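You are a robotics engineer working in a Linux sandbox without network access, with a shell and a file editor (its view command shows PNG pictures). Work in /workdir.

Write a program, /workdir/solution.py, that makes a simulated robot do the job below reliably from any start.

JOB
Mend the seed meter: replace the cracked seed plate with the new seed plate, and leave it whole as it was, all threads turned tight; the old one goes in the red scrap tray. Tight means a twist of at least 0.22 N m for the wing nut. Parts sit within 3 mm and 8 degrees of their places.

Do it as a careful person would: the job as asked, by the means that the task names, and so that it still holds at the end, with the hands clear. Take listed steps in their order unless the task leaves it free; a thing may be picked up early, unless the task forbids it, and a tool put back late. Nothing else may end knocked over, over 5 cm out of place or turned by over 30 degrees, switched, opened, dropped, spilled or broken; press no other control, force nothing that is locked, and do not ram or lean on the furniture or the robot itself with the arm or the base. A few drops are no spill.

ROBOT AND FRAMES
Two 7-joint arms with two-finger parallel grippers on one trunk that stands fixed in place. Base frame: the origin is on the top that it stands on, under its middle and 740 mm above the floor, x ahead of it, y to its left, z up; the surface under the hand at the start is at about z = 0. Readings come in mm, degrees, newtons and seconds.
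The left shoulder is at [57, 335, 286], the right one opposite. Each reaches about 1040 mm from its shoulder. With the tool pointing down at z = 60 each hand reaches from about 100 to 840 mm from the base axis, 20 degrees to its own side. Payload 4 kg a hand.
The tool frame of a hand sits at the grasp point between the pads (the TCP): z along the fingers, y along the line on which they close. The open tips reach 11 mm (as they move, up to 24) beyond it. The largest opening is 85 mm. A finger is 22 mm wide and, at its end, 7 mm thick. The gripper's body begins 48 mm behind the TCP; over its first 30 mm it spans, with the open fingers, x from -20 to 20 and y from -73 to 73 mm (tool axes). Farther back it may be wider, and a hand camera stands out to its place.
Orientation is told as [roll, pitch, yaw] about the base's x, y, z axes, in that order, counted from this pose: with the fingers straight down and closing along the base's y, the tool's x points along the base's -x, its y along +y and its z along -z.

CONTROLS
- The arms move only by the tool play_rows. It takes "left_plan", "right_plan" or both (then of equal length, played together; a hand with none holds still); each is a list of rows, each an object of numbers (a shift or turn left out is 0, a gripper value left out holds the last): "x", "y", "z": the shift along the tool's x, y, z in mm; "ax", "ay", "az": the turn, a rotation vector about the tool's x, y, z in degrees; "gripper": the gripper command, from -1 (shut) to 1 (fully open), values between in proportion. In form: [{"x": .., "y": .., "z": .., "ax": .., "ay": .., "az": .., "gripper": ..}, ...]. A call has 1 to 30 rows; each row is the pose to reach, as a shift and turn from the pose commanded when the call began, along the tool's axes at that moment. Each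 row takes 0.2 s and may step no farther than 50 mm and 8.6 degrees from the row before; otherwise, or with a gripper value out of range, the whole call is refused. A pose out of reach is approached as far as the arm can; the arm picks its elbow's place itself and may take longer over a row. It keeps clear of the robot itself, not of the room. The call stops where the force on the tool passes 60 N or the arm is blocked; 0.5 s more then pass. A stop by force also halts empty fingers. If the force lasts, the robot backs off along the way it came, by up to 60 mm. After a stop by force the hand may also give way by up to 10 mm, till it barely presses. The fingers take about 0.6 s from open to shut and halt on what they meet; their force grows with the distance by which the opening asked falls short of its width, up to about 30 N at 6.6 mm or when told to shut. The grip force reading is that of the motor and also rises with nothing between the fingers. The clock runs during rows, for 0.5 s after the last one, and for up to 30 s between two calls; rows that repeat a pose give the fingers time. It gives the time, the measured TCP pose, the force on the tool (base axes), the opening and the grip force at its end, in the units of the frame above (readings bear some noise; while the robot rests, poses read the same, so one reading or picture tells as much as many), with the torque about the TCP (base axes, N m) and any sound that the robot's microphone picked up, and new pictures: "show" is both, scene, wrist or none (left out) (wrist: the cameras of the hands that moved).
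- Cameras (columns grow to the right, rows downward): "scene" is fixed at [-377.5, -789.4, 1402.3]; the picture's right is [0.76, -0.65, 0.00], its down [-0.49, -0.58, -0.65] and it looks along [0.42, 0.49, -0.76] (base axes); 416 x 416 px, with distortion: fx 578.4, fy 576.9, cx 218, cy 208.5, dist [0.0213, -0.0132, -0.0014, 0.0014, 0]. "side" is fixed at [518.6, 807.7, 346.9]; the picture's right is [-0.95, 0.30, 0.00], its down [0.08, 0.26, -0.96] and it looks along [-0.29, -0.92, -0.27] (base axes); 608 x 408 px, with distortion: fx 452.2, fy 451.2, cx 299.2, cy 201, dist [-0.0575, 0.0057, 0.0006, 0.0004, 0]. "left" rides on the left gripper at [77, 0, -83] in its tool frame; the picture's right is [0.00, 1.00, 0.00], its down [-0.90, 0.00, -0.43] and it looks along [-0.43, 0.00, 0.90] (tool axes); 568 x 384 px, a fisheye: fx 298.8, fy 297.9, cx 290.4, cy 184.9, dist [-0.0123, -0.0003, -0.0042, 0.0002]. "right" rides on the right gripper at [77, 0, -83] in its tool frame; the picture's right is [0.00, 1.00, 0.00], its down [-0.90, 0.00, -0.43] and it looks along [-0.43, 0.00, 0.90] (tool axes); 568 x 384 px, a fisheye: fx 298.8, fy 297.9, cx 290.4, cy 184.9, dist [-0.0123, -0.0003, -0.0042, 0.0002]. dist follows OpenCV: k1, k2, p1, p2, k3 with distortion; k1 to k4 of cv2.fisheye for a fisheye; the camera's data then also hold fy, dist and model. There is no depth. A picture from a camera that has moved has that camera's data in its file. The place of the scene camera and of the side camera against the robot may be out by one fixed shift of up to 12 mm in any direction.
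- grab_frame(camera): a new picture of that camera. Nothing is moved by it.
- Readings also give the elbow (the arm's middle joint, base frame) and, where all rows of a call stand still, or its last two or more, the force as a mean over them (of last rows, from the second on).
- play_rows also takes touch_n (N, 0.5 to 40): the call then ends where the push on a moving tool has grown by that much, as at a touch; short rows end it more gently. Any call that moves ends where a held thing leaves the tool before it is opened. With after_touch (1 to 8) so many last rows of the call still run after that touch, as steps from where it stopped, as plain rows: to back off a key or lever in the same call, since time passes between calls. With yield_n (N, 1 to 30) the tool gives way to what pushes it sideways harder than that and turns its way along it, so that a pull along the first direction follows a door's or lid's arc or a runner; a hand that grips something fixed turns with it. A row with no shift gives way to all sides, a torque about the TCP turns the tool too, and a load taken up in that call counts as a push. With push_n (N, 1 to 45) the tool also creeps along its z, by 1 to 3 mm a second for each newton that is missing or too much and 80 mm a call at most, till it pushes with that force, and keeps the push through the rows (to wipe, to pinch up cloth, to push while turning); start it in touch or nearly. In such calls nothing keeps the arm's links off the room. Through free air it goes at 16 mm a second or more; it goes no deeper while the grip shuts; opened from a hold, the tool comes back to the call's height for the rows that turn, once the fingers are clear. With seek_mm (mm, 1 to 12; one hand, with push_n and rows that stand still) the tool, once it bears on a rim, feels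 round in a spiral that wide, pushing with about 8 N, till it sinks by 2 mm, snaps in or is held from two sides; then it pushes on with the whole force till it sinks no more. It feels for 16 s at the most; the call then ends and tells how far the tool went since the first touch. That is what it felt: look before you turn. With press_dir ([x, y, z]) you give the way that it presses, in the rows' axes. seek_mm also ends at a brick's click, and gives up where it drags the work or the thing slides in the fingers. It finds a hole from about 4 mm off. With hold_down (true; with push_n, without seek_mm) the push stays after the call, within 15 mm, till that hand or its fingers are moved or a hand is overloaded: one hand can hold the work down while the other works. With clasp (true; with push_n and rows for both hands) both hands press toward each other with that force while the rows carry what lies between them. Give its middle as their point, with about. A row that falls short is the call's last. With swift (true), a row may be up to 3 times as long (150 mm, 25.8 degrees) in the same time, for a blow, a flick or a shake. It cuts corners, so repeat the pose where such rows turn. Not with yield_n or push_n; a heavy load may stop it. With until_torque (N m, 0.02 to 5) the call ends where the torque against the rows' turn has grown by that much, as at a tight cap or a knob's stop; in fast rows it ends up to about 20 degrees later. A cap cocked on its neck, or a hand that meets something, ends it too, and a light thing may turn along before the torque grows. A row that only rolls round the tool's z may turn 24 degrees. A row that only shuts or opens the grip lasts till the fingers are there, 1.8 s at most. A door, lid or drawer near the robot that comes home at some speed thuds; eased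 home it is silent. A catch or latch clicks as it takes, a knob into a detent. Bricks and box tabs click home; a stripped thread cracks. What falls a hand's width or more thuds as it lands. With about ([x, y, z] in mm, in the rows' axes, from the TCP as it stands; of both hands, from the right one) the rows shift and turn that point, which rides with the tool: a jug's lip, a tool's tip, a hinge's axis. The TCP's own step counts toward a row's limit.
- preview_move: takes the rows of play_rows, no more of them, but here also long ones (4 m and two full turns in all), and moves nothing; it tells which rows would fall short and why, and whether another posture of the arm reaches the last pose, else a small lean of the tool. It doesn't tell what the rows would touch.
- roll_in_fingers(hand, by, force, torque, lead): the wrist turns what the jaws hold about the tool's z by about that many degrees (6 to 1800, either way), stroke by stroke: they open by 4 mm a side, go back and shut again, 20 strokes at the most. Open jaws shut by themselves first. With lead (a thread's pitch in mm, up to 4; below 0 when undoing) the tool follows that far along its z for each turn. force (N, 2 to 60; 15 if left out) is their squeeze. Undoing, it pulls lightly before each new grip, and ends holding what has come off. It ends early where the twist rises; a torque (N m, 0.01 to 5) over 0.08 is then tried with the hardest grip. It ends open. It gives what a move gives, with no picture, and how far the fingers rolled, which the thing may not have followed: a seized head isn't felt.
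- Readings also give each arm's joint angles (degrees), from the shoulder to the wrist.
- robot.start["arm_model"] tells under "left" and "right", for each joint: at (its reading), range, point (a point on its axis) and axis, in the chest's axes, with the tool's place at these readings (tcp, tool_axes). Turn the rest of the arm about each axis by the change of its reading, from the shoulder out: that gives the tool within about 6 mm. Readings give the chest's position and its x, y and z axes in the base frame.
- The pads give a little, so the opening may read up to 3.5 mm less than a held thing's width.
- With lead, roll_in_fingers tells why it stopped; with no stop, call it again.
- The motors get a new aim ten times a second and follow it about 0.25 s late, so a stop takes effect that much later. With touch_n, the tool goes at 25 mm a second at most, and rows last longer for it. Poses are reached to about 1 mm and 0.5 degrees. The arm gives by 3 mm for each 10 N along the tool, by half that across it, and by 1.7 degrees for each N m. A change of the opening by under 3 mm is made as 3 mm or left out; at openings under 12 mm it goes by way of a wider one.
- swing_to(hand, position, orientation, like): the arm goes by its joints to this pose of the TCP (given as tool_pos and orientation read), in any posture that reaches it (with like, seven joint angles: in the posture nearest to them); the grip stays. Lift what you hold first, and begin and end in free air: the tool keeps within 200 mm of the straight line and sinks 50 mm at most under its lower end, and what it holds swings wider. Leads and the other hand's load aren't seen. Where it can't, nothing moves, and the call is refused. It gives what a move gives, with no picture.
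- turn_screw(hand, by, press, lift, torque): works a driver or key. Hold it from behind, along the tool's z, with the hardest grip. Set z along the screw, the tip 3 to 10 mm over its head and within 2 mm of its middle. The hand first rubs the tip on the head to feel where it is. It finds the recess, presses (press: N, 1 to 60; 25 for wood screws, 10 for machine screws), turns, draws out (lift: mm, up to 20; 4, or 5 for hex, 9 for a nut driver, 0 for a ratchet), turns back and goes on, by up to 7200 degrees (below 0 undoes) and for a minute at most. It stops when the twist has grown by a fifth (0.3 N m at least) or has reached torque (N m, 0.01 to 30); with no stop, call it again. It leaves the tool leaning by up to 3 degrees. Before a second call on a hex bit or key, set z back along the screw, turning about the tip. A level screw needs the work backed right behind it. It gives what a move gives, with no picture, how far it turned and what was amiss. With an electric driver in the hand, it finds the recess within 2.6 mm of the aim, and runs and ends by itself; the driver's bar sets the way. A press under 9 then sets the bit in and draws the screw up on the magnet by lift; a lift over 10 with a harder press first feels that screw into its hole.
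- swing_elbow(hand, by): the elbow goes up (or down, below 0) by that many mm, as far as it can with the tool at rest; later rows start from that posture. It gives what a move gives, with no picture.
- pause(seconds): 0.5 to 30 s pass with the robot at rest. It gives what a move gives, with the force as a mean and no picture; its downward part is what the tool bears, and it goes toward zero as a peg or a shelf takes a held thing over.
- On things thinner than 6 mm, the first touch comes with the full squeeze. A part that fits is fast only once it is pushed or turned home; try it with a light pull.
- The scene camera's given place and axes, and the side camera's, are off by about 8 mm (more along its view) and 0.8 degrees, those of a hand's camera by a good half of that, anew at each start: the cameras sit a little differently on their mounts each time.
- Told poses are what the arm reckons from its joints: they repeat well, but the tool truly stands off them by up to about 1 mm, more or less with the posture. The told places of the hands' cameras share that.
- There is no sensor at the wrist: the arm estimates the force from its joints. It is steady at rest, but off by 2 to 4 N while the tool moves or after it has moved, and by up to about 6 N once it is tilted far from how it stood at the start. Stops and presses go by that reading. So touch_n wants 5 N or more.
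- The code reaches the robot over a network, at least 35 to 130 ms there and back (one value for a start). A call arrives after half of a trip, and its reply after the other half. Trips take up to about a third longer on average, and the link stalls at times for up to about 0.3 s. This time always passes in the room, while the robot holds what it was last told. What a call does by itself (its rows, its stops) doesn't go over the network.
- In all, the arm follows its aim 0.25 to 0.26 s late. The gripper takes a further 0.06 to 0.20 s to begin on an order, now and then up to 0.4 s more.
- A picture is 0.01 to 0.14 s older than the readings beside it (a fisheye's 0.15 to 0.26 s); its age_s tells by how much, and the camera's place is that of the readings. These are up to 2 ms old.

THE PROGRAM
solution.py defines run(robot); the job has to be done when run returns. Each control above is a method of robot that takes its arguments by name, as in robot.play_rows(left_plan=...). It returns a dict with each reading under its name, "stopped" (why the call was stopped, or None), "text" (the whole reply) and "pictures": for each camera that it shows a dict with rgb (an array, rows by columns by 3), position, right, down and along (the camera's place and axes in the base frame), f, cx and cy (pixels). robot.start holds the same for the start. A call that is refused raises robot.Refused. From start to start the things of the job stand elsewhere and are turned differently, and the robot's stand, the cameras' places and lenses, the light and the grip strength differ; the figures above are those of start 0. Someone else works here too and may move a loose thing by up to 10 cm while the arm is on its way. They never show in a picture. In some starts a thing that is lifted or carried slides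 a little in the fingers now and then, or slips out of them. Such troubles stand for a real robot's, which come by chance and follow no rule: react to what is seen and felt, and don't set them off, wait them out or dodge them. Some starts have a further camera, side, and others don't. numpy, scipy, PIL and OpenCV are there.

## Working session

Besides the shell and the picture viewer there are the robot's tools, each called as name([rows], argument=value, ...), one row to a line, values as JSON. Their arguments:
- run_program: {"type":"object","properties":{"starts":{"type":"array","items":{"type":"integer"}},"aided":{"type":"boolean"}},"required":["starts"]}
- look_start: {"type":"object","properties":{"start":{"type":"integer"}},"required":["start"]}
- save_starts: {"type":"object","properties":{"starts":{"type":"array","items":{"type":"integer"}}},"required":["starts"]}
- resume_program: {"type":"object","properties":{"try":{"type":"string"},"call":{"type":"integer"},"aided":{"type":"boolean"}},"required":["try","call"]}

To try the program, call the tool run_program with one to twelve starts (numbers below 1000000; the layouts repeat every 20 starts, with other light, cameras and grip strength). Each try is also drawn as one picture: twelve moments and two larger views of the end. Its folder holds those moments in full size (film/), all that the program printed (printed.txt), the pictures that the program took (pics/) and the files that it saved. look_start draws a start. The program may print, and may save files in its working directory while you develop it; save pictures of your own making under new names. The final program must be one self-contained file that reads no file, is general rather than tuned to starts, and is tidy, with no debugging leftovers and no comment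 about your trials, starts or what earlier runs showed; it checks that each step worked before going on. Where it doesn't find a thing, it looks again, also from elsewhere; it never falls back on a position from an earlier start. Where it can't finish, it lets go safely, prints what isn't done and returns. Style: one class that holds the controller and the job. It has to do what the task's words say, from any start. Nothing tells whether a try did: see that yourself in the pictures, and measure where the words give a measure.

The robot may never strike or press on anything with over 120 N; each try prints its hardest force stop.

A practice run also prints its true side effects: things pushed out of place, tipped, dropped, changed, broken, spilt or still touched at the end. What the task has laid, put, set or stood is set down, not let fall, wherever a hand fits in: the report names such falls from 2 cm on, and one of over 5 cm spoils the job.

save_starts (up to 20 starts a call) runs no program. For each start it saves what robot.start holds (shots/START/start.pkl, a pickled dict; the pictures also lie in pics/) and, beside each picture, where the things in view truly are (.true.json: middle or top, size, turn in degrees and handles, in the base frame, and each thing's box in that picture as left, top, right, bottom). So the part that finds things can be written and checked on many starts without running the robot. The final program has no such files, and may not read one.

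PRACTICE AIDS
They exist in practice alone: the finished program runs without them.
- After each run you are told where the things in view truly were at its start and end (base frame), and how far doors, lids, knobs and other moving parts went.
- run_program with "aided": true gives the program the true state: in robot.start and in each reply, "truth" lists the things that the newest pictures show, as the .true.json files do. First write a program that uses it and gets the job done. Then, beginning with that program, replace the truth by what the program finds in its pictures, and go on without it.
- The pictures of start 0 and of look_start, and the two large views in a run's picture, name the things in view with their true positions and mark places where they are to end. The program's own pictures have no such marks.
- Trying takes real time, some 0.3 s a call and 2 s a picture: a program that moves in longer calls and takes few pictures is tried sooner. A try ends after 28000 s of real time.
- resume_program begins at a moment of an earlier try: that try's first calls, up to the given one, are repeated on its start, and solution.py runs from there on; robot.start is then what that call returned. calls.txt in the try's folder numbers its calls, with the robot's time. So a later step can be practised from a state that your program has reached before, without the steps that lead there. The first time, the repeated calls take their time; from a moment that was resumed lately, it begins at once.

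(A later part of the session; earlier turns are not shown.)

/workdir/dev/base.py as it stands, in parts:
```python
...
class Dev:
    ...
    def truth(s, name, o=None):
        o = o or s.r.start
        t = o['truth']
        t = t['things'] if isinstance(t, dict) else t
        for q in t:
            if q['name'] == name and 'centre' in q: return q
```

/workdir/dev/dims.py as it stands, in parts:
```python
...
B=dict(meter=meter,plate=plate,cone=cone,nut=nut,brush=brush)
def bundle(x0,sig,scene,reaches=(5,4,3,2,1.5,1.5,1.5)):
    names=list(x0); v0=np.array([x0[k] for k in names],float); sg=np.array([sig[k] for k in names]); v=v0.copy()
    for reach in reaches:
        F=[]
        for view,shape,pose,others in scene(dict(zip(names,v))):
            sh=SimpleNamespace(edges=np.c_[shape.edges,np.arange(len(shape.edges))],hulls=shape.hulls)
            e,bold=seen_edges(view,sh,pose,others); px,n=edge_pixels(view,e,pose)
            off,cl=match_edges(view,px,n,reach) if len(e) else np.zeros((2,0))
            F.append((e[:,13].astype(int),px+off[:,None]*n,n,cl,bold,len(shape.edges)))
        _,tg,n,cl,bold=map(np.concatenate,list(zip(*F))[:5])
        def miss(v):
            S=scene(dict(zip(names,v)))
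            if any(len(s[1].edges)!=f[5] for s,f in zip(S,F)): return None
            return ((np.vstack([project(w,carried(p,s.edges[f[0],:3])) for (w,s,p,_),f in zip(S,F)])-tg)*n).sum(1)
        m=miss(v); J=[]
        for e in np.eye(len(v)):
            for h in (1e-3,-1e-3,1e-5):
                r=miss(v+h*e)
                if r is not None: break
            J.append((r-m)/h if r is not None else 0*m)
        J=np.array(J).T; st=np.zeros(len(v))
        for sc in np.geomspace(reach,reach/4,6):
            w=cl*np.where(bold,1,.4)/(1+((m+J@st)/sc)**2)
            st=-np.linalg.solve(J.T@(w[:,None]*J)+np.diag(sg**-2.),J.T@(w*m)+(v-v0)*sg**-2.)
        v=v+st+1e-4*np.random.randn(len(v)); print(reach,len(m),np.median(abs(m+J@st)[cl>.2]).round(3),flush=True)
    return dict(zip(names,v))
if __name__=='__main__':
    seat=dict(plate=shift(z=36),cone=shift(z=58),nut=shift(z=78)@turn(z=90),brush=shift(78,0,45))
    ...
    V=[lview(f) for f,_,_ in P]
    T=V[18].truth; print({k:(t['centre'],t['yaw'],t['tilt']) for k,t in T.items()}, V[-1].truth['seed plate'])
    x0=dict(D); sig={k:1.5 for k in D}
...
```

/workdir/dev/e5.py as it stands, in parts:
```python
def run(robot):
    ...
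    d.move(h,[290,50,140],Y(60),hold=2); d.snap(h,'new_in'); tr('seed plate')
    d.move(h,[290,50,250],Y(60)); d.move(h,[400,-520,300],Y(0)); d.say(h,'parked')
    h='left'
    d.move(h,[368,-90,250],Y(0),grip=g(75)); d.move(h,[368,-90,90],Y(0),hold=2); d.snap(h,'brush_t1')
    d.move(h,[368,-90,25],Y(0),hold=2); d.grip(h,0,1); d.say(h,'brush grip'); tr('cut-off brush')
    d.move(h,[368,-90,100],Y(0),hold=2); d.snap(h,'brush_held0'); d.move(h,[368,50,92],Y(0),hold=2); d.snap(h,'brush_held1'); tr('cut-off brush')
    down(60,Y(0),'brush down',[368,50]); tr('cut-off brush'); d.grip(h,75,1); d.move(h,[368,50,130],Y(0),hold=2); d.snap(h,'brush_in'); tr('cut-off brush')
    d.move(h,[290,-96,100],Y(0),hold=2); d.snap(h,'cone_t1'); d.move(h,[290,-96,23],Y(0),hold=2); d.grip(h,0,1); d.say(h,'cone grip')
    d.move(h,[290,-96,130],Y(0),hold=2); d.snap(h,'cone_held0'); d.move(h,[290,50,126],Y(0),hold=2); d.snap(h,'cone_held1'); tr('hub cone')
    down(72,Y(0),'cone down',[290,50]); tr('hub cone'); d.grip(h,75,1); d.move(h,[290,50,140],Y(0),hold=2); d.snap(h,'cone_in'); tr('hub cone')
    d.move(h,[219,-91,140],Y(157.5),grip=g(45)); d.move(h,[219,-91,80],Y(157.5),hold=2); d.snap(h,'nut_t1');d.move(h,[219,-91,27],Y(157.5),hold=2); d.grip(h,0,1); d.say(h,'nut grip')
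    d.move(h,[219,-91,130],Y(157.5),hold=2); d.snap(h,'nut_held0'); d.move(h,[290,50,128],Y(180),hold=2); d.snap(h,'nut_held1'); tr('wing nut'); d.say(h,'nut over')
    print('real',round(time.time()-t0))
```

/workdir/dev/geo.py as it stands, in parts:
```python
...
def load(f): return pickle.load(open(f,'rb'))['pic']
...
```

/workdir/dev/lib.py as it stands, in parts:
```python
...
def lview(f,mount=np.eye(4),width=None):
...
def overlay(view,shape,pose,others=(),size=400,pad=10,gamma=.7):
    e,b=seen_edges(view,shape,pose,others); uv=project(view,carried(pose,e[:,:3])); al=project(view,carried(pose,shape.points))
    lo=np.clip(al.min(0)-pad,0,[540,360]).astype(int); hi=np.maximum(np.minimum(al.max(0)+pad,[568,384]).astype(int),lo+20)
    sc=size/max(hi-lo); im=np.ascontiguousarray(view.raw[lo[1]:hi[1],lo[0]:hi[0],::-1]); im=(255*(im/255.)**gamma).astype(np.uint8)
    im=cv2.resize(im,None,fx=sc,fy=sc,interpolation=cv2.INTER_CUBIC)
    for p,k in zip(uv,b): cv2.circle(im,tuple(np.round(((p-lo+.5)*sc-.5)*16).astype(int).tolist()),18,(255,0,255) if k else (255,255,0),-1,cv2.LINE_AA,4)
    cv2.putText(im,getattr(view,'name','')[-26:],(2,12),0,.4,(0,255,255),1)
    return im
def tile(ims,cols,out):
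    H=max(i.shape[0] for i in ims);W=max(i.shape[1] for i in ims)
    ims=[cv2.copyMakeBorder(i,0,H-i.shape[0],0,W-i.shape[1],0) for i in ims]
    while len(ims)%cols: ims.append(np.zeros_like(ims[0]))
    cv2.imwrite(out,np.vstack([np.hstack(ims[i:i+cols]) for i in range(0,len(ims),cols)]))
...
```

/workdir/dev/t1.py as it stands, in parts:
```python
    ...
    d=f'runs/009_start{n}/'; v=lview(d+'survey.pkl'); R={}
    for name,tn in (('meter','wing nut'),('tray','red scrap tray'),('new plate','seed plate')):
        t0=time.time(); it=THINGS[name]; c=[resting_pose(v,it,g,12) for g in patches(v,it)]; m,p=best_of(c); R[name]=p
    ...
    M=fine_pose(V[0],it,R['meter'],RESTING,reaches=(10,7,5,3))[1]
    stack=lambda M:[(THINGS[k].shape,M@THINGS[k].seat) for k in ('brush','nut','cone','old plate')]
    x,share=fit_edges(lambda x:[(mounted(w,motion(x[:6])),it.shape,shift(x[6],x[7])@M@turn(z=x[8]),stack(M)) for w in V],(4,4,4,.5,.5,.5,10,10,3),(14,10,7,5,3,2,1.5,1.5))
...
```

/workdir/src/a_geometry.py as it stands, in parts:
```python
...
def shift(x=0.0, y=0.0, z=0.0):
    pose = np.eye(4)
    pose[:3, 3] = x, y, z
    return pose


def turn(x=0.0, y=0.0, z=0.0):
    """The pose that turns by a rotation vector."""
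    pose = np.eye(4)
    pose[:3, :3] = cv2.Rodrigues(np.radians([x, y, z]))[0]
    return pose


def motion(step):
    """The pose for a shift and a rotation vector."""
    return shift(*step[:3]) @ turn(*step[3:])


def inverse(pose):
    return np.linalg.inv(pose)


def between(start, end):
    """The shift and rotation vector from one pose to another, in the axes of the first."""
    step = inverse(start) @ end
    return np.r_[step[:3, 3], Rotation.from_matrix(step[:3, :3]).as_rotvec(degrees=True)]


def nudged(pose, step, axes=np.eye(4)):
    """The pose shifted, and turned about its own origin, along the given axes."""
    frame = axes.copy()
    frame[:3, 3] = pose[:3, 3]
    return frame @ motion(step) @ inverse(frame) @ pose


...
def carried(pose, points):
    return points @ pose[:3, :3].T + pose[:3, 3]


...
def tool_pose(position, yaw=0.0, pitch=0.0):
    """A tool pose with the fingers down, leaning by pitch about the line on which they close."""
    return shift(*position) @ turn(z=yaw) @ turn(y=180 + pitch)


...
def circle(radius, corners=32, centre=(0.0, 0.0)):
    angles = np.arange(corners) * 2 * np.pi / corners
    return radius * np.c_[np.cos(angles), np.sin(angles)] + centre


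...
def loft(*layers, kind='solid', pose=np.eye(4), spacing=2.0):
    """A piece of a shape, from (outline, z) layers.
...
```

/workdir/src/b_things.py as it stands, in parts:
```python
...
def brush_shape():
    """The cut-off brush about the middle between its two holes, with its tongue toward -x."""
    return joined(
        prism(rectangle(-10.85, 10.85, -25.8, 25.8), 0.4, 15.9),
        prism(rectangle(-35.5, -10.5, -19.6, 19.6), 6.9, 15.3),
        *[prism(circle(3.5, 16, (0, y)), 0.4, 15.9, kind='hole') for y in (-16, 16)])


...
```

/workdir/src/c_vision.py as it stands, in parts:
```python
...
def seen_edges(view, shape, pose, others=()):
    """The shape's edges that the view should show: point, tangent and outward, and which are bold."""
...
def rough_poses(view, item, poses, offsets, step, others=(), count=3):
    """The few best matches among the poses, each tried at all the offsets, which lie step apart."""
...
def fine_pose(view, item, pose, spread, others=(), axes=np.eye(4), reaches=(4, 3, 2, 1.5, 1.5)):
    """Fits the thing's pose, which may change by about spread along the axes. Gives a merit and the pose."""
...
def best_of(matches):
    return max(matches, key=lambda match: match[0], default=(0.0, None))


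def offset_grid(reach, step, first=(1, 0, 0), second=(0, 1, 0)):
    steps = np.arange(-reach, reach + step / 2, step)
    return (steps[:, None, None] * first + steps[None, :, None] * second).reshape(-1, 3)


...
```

View /workdir/v/a.png

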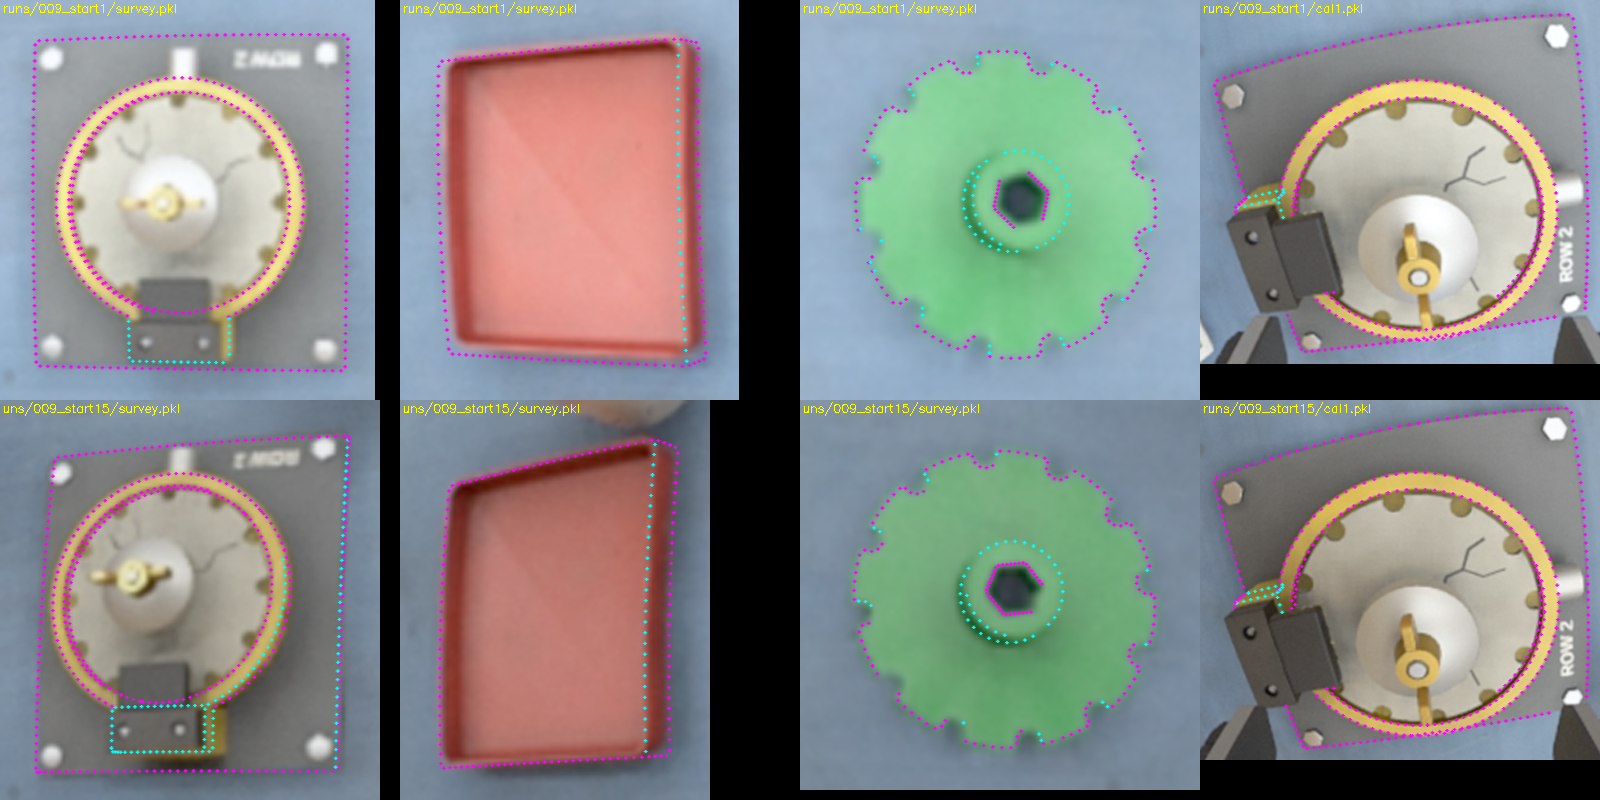

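```bash
cd /workdir; cat > dev/t2.py <<'E'
import sys; sys.path.insert(0,'dev')
from dims import *
import dims
m0=motion([1.87,-3.45,2.26,-.47,.38,.02])
V=[lview(f'runs/005_start0/{n}.pkl',m0) for n in 'old_t0 parts_0 cone_t0 brush_t0'.split()]
def sq(h,c): return np.vstack([np.array([[h,h-c],[h-c*.3,h-c*.3],[h-c,h]])@turn(z=a)[:2,:2].T for a in range(0,360,90)])
def scene(x):
    s=loft((sq(x['h0'],8),0),(sq(x['h1'],8),x['z']),kind='solid',spacing=4); s.edges=np.c_[s.edges[:,:12]]; s.edges=np.c_[s.edges,np.zeros(len(s.edges)),np.zeros(len(s.edges))]
    return [(v,s,shift(x['x'],x['y'])@turn(z=x['a']),[]) for v in V]
import lib
src=open('dev/dims.py').read()
exec(src[src.index('def bundle'):src.index('if __name__')].replace("e,bold=seen_edges(view,sh,pose,others);","e,bold=seen_edges(view,sh,pose,others); idx=np.array([np.abs(shape.edges[:,:3]-q).sum(1).argmin() for q in e[:,:3]]);").replace("e[:,13].astype(int)","idx"))
x=bundle(dict(h0=87,h1=88,z=24,x=310,y=-240,a=0),dict(h0=5,h1=5,z=3,x=3,y=3,a=2),scene,(6,5,4,3,2,2)); print(x)
ims=[overlay(*s) for s in scene(x)]
# in-hand fits
def held(f,name,mount,hold0,width=None,others=()):
    v=lview(f,mount,width); it=THINGS[name]; t0=time.time(); g=v.tool@hold0
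    poses=[nudged(g,[0,0,0,0,a,0],v.tool) for a in range(-24,25,6)]
    c=[fine_pose(v,it,p,(3,1,3,1.5,5,3),others,v.tool) for p in rough_poses(v,it,poses,offset_grid(12,2,v.tool[:3,0],v.tool[:3,2]),2,others)]
    m,p=best_of(c); tn={'nut':'wing nut','cone':'hub cone','brush':'cut-off brush','new plate':'seed plate','old plate':'cracked seed plate'}[name]
    t=v.truth.get(tn); mid={'nut':(0,0,11),'cone':(0,0,10),'brush':(-12.5,0,7)}.get(name,(0,0,11))
    print(f[5:],[round(float(a[0]),2) for a in c],'vs hold0',between(hold0,inverse(v.tool)@p),'err',t and carried(p,np.array(mid,float))-t['centre'],round(time.time()-t0,2)); ims.append(overlay(v,it.shape,p))
H=lambda z,yaw=0: inverse(tool_pose((0,0,z),yaw))
for f in ('005_start0/nut_held','004_start0/a4','004_start0/a3'): held(f'runs/{f}.pkl','nut',m0,H(28,22.5))
for f in ('nut_held0','nut_held1'): held(f'runs/006_start0/{f}.pkl','nut',m0,H(28,-22.5))
held('runs/005_start0/cone_held.pkl','cone',m0,H(18))
for f in ('cone_held0','cone_held1'): held(f'runs/006_start0/{f}.pkl','cone',m0,H(22.5))
for f in ('005_start0/brush_held','006_start0/brush_held0','006_start0/brush_held1'): held(f'runs/{f}.pkl','brush',m0,H(23))
held('runs/005_start0/old_held.pkl','old plate',m0,H(31))
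for n in (1,2,4,8,11,15):
    mt=motion(pickle.load(open(f'runs/009_start{n}/lcal.pk','rb'))[0])
    for k in (0,1): held(f'runs/009_start{n}/brush_h{k}.pkl','brush',mt,H(23),52)
tile(ims[:20],5,'v/a.png')
E
python3 dev/t2.py
```

```text
6 568 0.902
5 570 0.624
4 565 0.4
3 558 0.241
2 555 0.256
2 558 0.241
{'h0': np.float64(86.3600429658391), 'h1': np.float64(88.48731159826126), 'z': np.float64(24.844682239345858), 'x': np.float64(311.3781056732338), 'y': np.float64(-238.3557923930274), 'a': np.float64(0.09195307986549321)}
005_start0/nut_held.pkl [0.83, 0.84, 0.69] vs hold0 [-0.31  0.38  0.41 -0.77  1.39 -0.26] err [0.35 0.23 0.61] 0.06
004_start0/a4.pkl [0.97, 0.91, 0.77] vs hold0 [ 0.96  0.1  -0.93 -0.09  0.03 -0.65] err [ 0.2   0.57 -0.84] 0.05
004_start0/a3.pkl [0.94, 0.89, 0.93] vs hold0 [ 0.96  0.57 -1.01 -0.34  0.17 -0.64] err [-0.13  0.83 -0.31] 0.05
006_start0/nut_held0.pkl [0.94, 0.75, 0.82] vs hold0 [ 0.03 -0.54  1.34  0.09  0.37 -0.08] err [0.11 0.18 0.04] 0.05
006_start0/nut_held1.pkl [0.96, 0.87, 0.94] vs hold0 [ 0.61 -0.62 -0.25  0.21  0.12  0.29] err [-0.74  0.4  -1.15] 0.06
005_start0/cone_held.pkl [0.35, 0.27, 0.35] vs hold0 [11.32 -0.07 -8.76  0.06 -3.94  0.02] err [10.26  0.45 -8.76] 0.06
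006_start0/cone_held0.pkl [0.33, 0.76, 0.29] vs hold0 [-0.62  0.38 -0.04 -0.1   0.1   0.02] err [-0.    0.77  0.26] 0.05
006_start0/cone_held1.pkl [0.28, 0.94, 0.31] vs hold0 [-1.11  0.09 -0.14 -0.17  0.03  0.01] err [-0.11  0.44  0.86] 0.05
005_start0/brush_held.pkl [0.91, 0.9, 0.88] vs hold0 [-1.3   0.57 -0.3  -0.2   0.57 -0.26] err [-0.03  1.02  0.12] 0.06
006_start0/brush_held0.pkl [0.98, 0.98, 0.6] vs hold0 [-0.75  0.53 -1.94  0.08  2.75 -0.03] err [-0.3  -0.04 -0.15] 0.08
006_start0/brush_held1.pkl [0.93, 0.91, 0.63] vs hold0 [-0.18  0.47 -1.79  0.01  2.6  -0.05] err [ 0.15  0.87 -0.93] 0.06
005_start0/old_held.pkl [0.96, 0.97, 0.96] vs hold0 [-0.36  0.42  0.12  0.05  0.16 -0.04] err [-0.26  0.44 -0.38] 0.08
009_start1/brush_h0.pkl [0.73, 0.68, 0.6] vs hold0 [-0.88  0.38 -1.14  0.15  0.1  -0.28] err [-0.16 -0.13 -1.44] 0.06
009_start1/brush_h1.pkl [0.95, 0.95, 0.97] vs hold0 [-0.89  0.38 -1.2   0.14  0.13 -0.29] err [-0.25 -0.69 -0.7 ] 0.06
009_start2/brush_h0.pkl [0.67, 0.91, 0.92] vs hold0 [-1.93  0.57 -0.55 -0.48  0.01  0.38] err [-0.84 -0.34 -1.08] 0.06
009_start2/brush_h1.pkl [0.96, 0.89, 0.61] vs hold0 [-1.94  0.62 -0.53 -0.46  0.03  0.38] err [-1.53 -0.13 -0.39] 0.06
009_start4/brush_h0.pkl [0.91, 0.93, 0.71] vs hold0 [-1.97  0.16 -0.27 -0.08 -0.38  0.16] err [ 0.6  -0.65 -0.57] 0.06
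009_start4/brush_h1.pkl [0.91, 0.92, 0.87] vs hold0 [-1.97  0.13 -0.25 -0.1  -0.43  0.12] err [ 0.93 -0.28 -0.03] 0.06
009_start8/brush_h0.pkl [0.93, 0.58, 0.87] vs hold0 [-1.02  0.58  0.12 -0.01  0.   -0.79] err [-0.26 -0.23  0.02] 0.06
009_start8/brush_h1.pkl [0.92, 0.92, 0.9] vs hold0 [-1.05  0.63  0.22 -0.05 -0.07 -0.78] err [-0.57 -0.04 -0.84] 0.06
009_start11/brush_h0.pkl [0.92, 0.92, 0.87] vs hold0 [-0.47  0.09  0.28 -0.12 -0.07  0.55] err [-0.6  -0.39  0.09] 0.06
009_start11/brush_h1.pkl [0.92, 0.91, 0.96] vs hold0 [-0.29  0.12  0.2  -0.16 -0.44  0.53] err [-0.26 -0.17  0.09] 0.06
009_start15/brush_h0.pkl [0.88, 0.92, 0.66] vs hold0 [-2.04  0.67  0.75 -0.36 -0.04  0.68] err [-0.63  0.45  0.11] 0.06
009_start15/brush_h1.pkl [0.91, 0.93, 0.91] vs hold0 [-2.03  0.65  0.74 -0.38 -0.02  0.59] err [-0.3   1.12  0.25] 0.06
```

View /workdir/v/a.png

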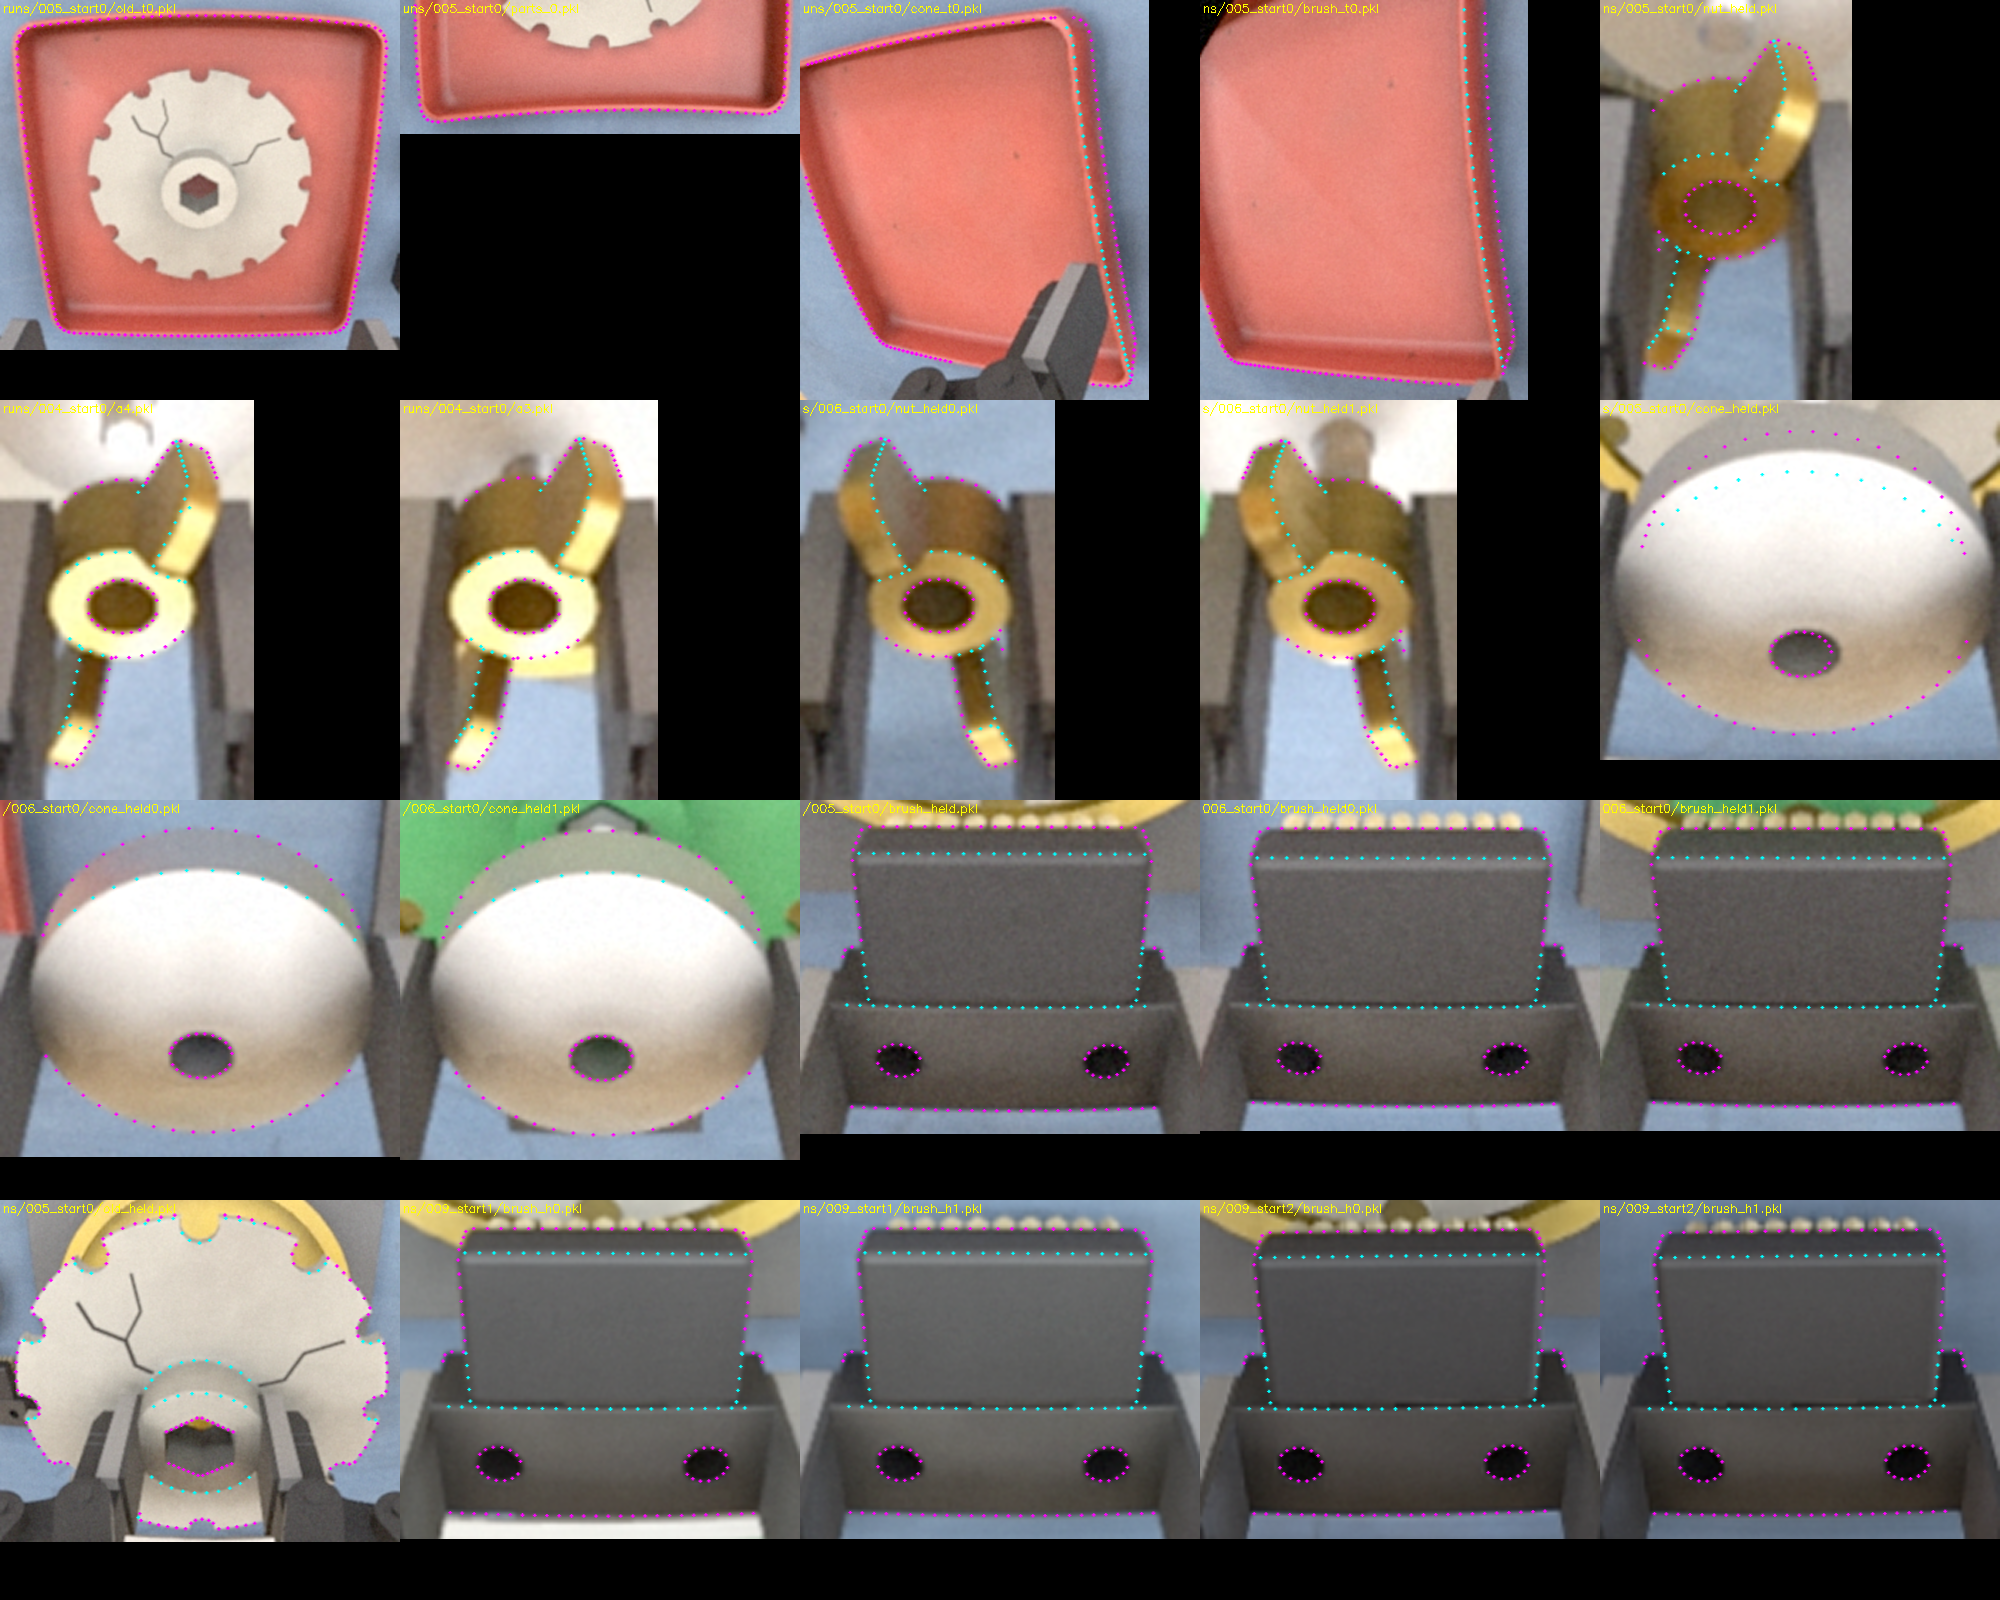

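```bash
cd /workdir; python3 - <<'E'
import pickle,numpy as np,cv2,sys
sys.path.insert(0,'dev')
from lib import tile
ims=[]
for i in range(20):
    s=pickle.load(open(f'shots/{i}/start.pkl','rb'))['pictures']
    for a,b in (('scene','side'),('side','scene')):
        p=s[a]; q=np.array(s[b]['position'])-p['position']; l=np.array([q@p['right'],q@p['down'],q@p['along']])
        if l[2]>0:
            u=l[:2]/l[2]*p['f']+[p['cx'],p['cy']]
            if 0<u[0]<p['rgb'].shape[1] and 0<u[1]<p['rgb'].shape[0]:
                im=p['rgb'][:,:,::-1].copy(); cv2.circle(im,(int(u[0]),int(u[1])),25,(255,0,255),1); ims.append(im); print(i,a,u)
for i in (6,11): ims.append(pickle.load(open(f'shots/{i}/start.pkl','rb'))['pictures']['side']['rgb'][:,:,::-1].copy())
tile(ims[:4]+ims[-2:],3,'v/a.png')
E
```

```text
0 scene [116.36   4.53]
12 scene [210.3   28.74]
```

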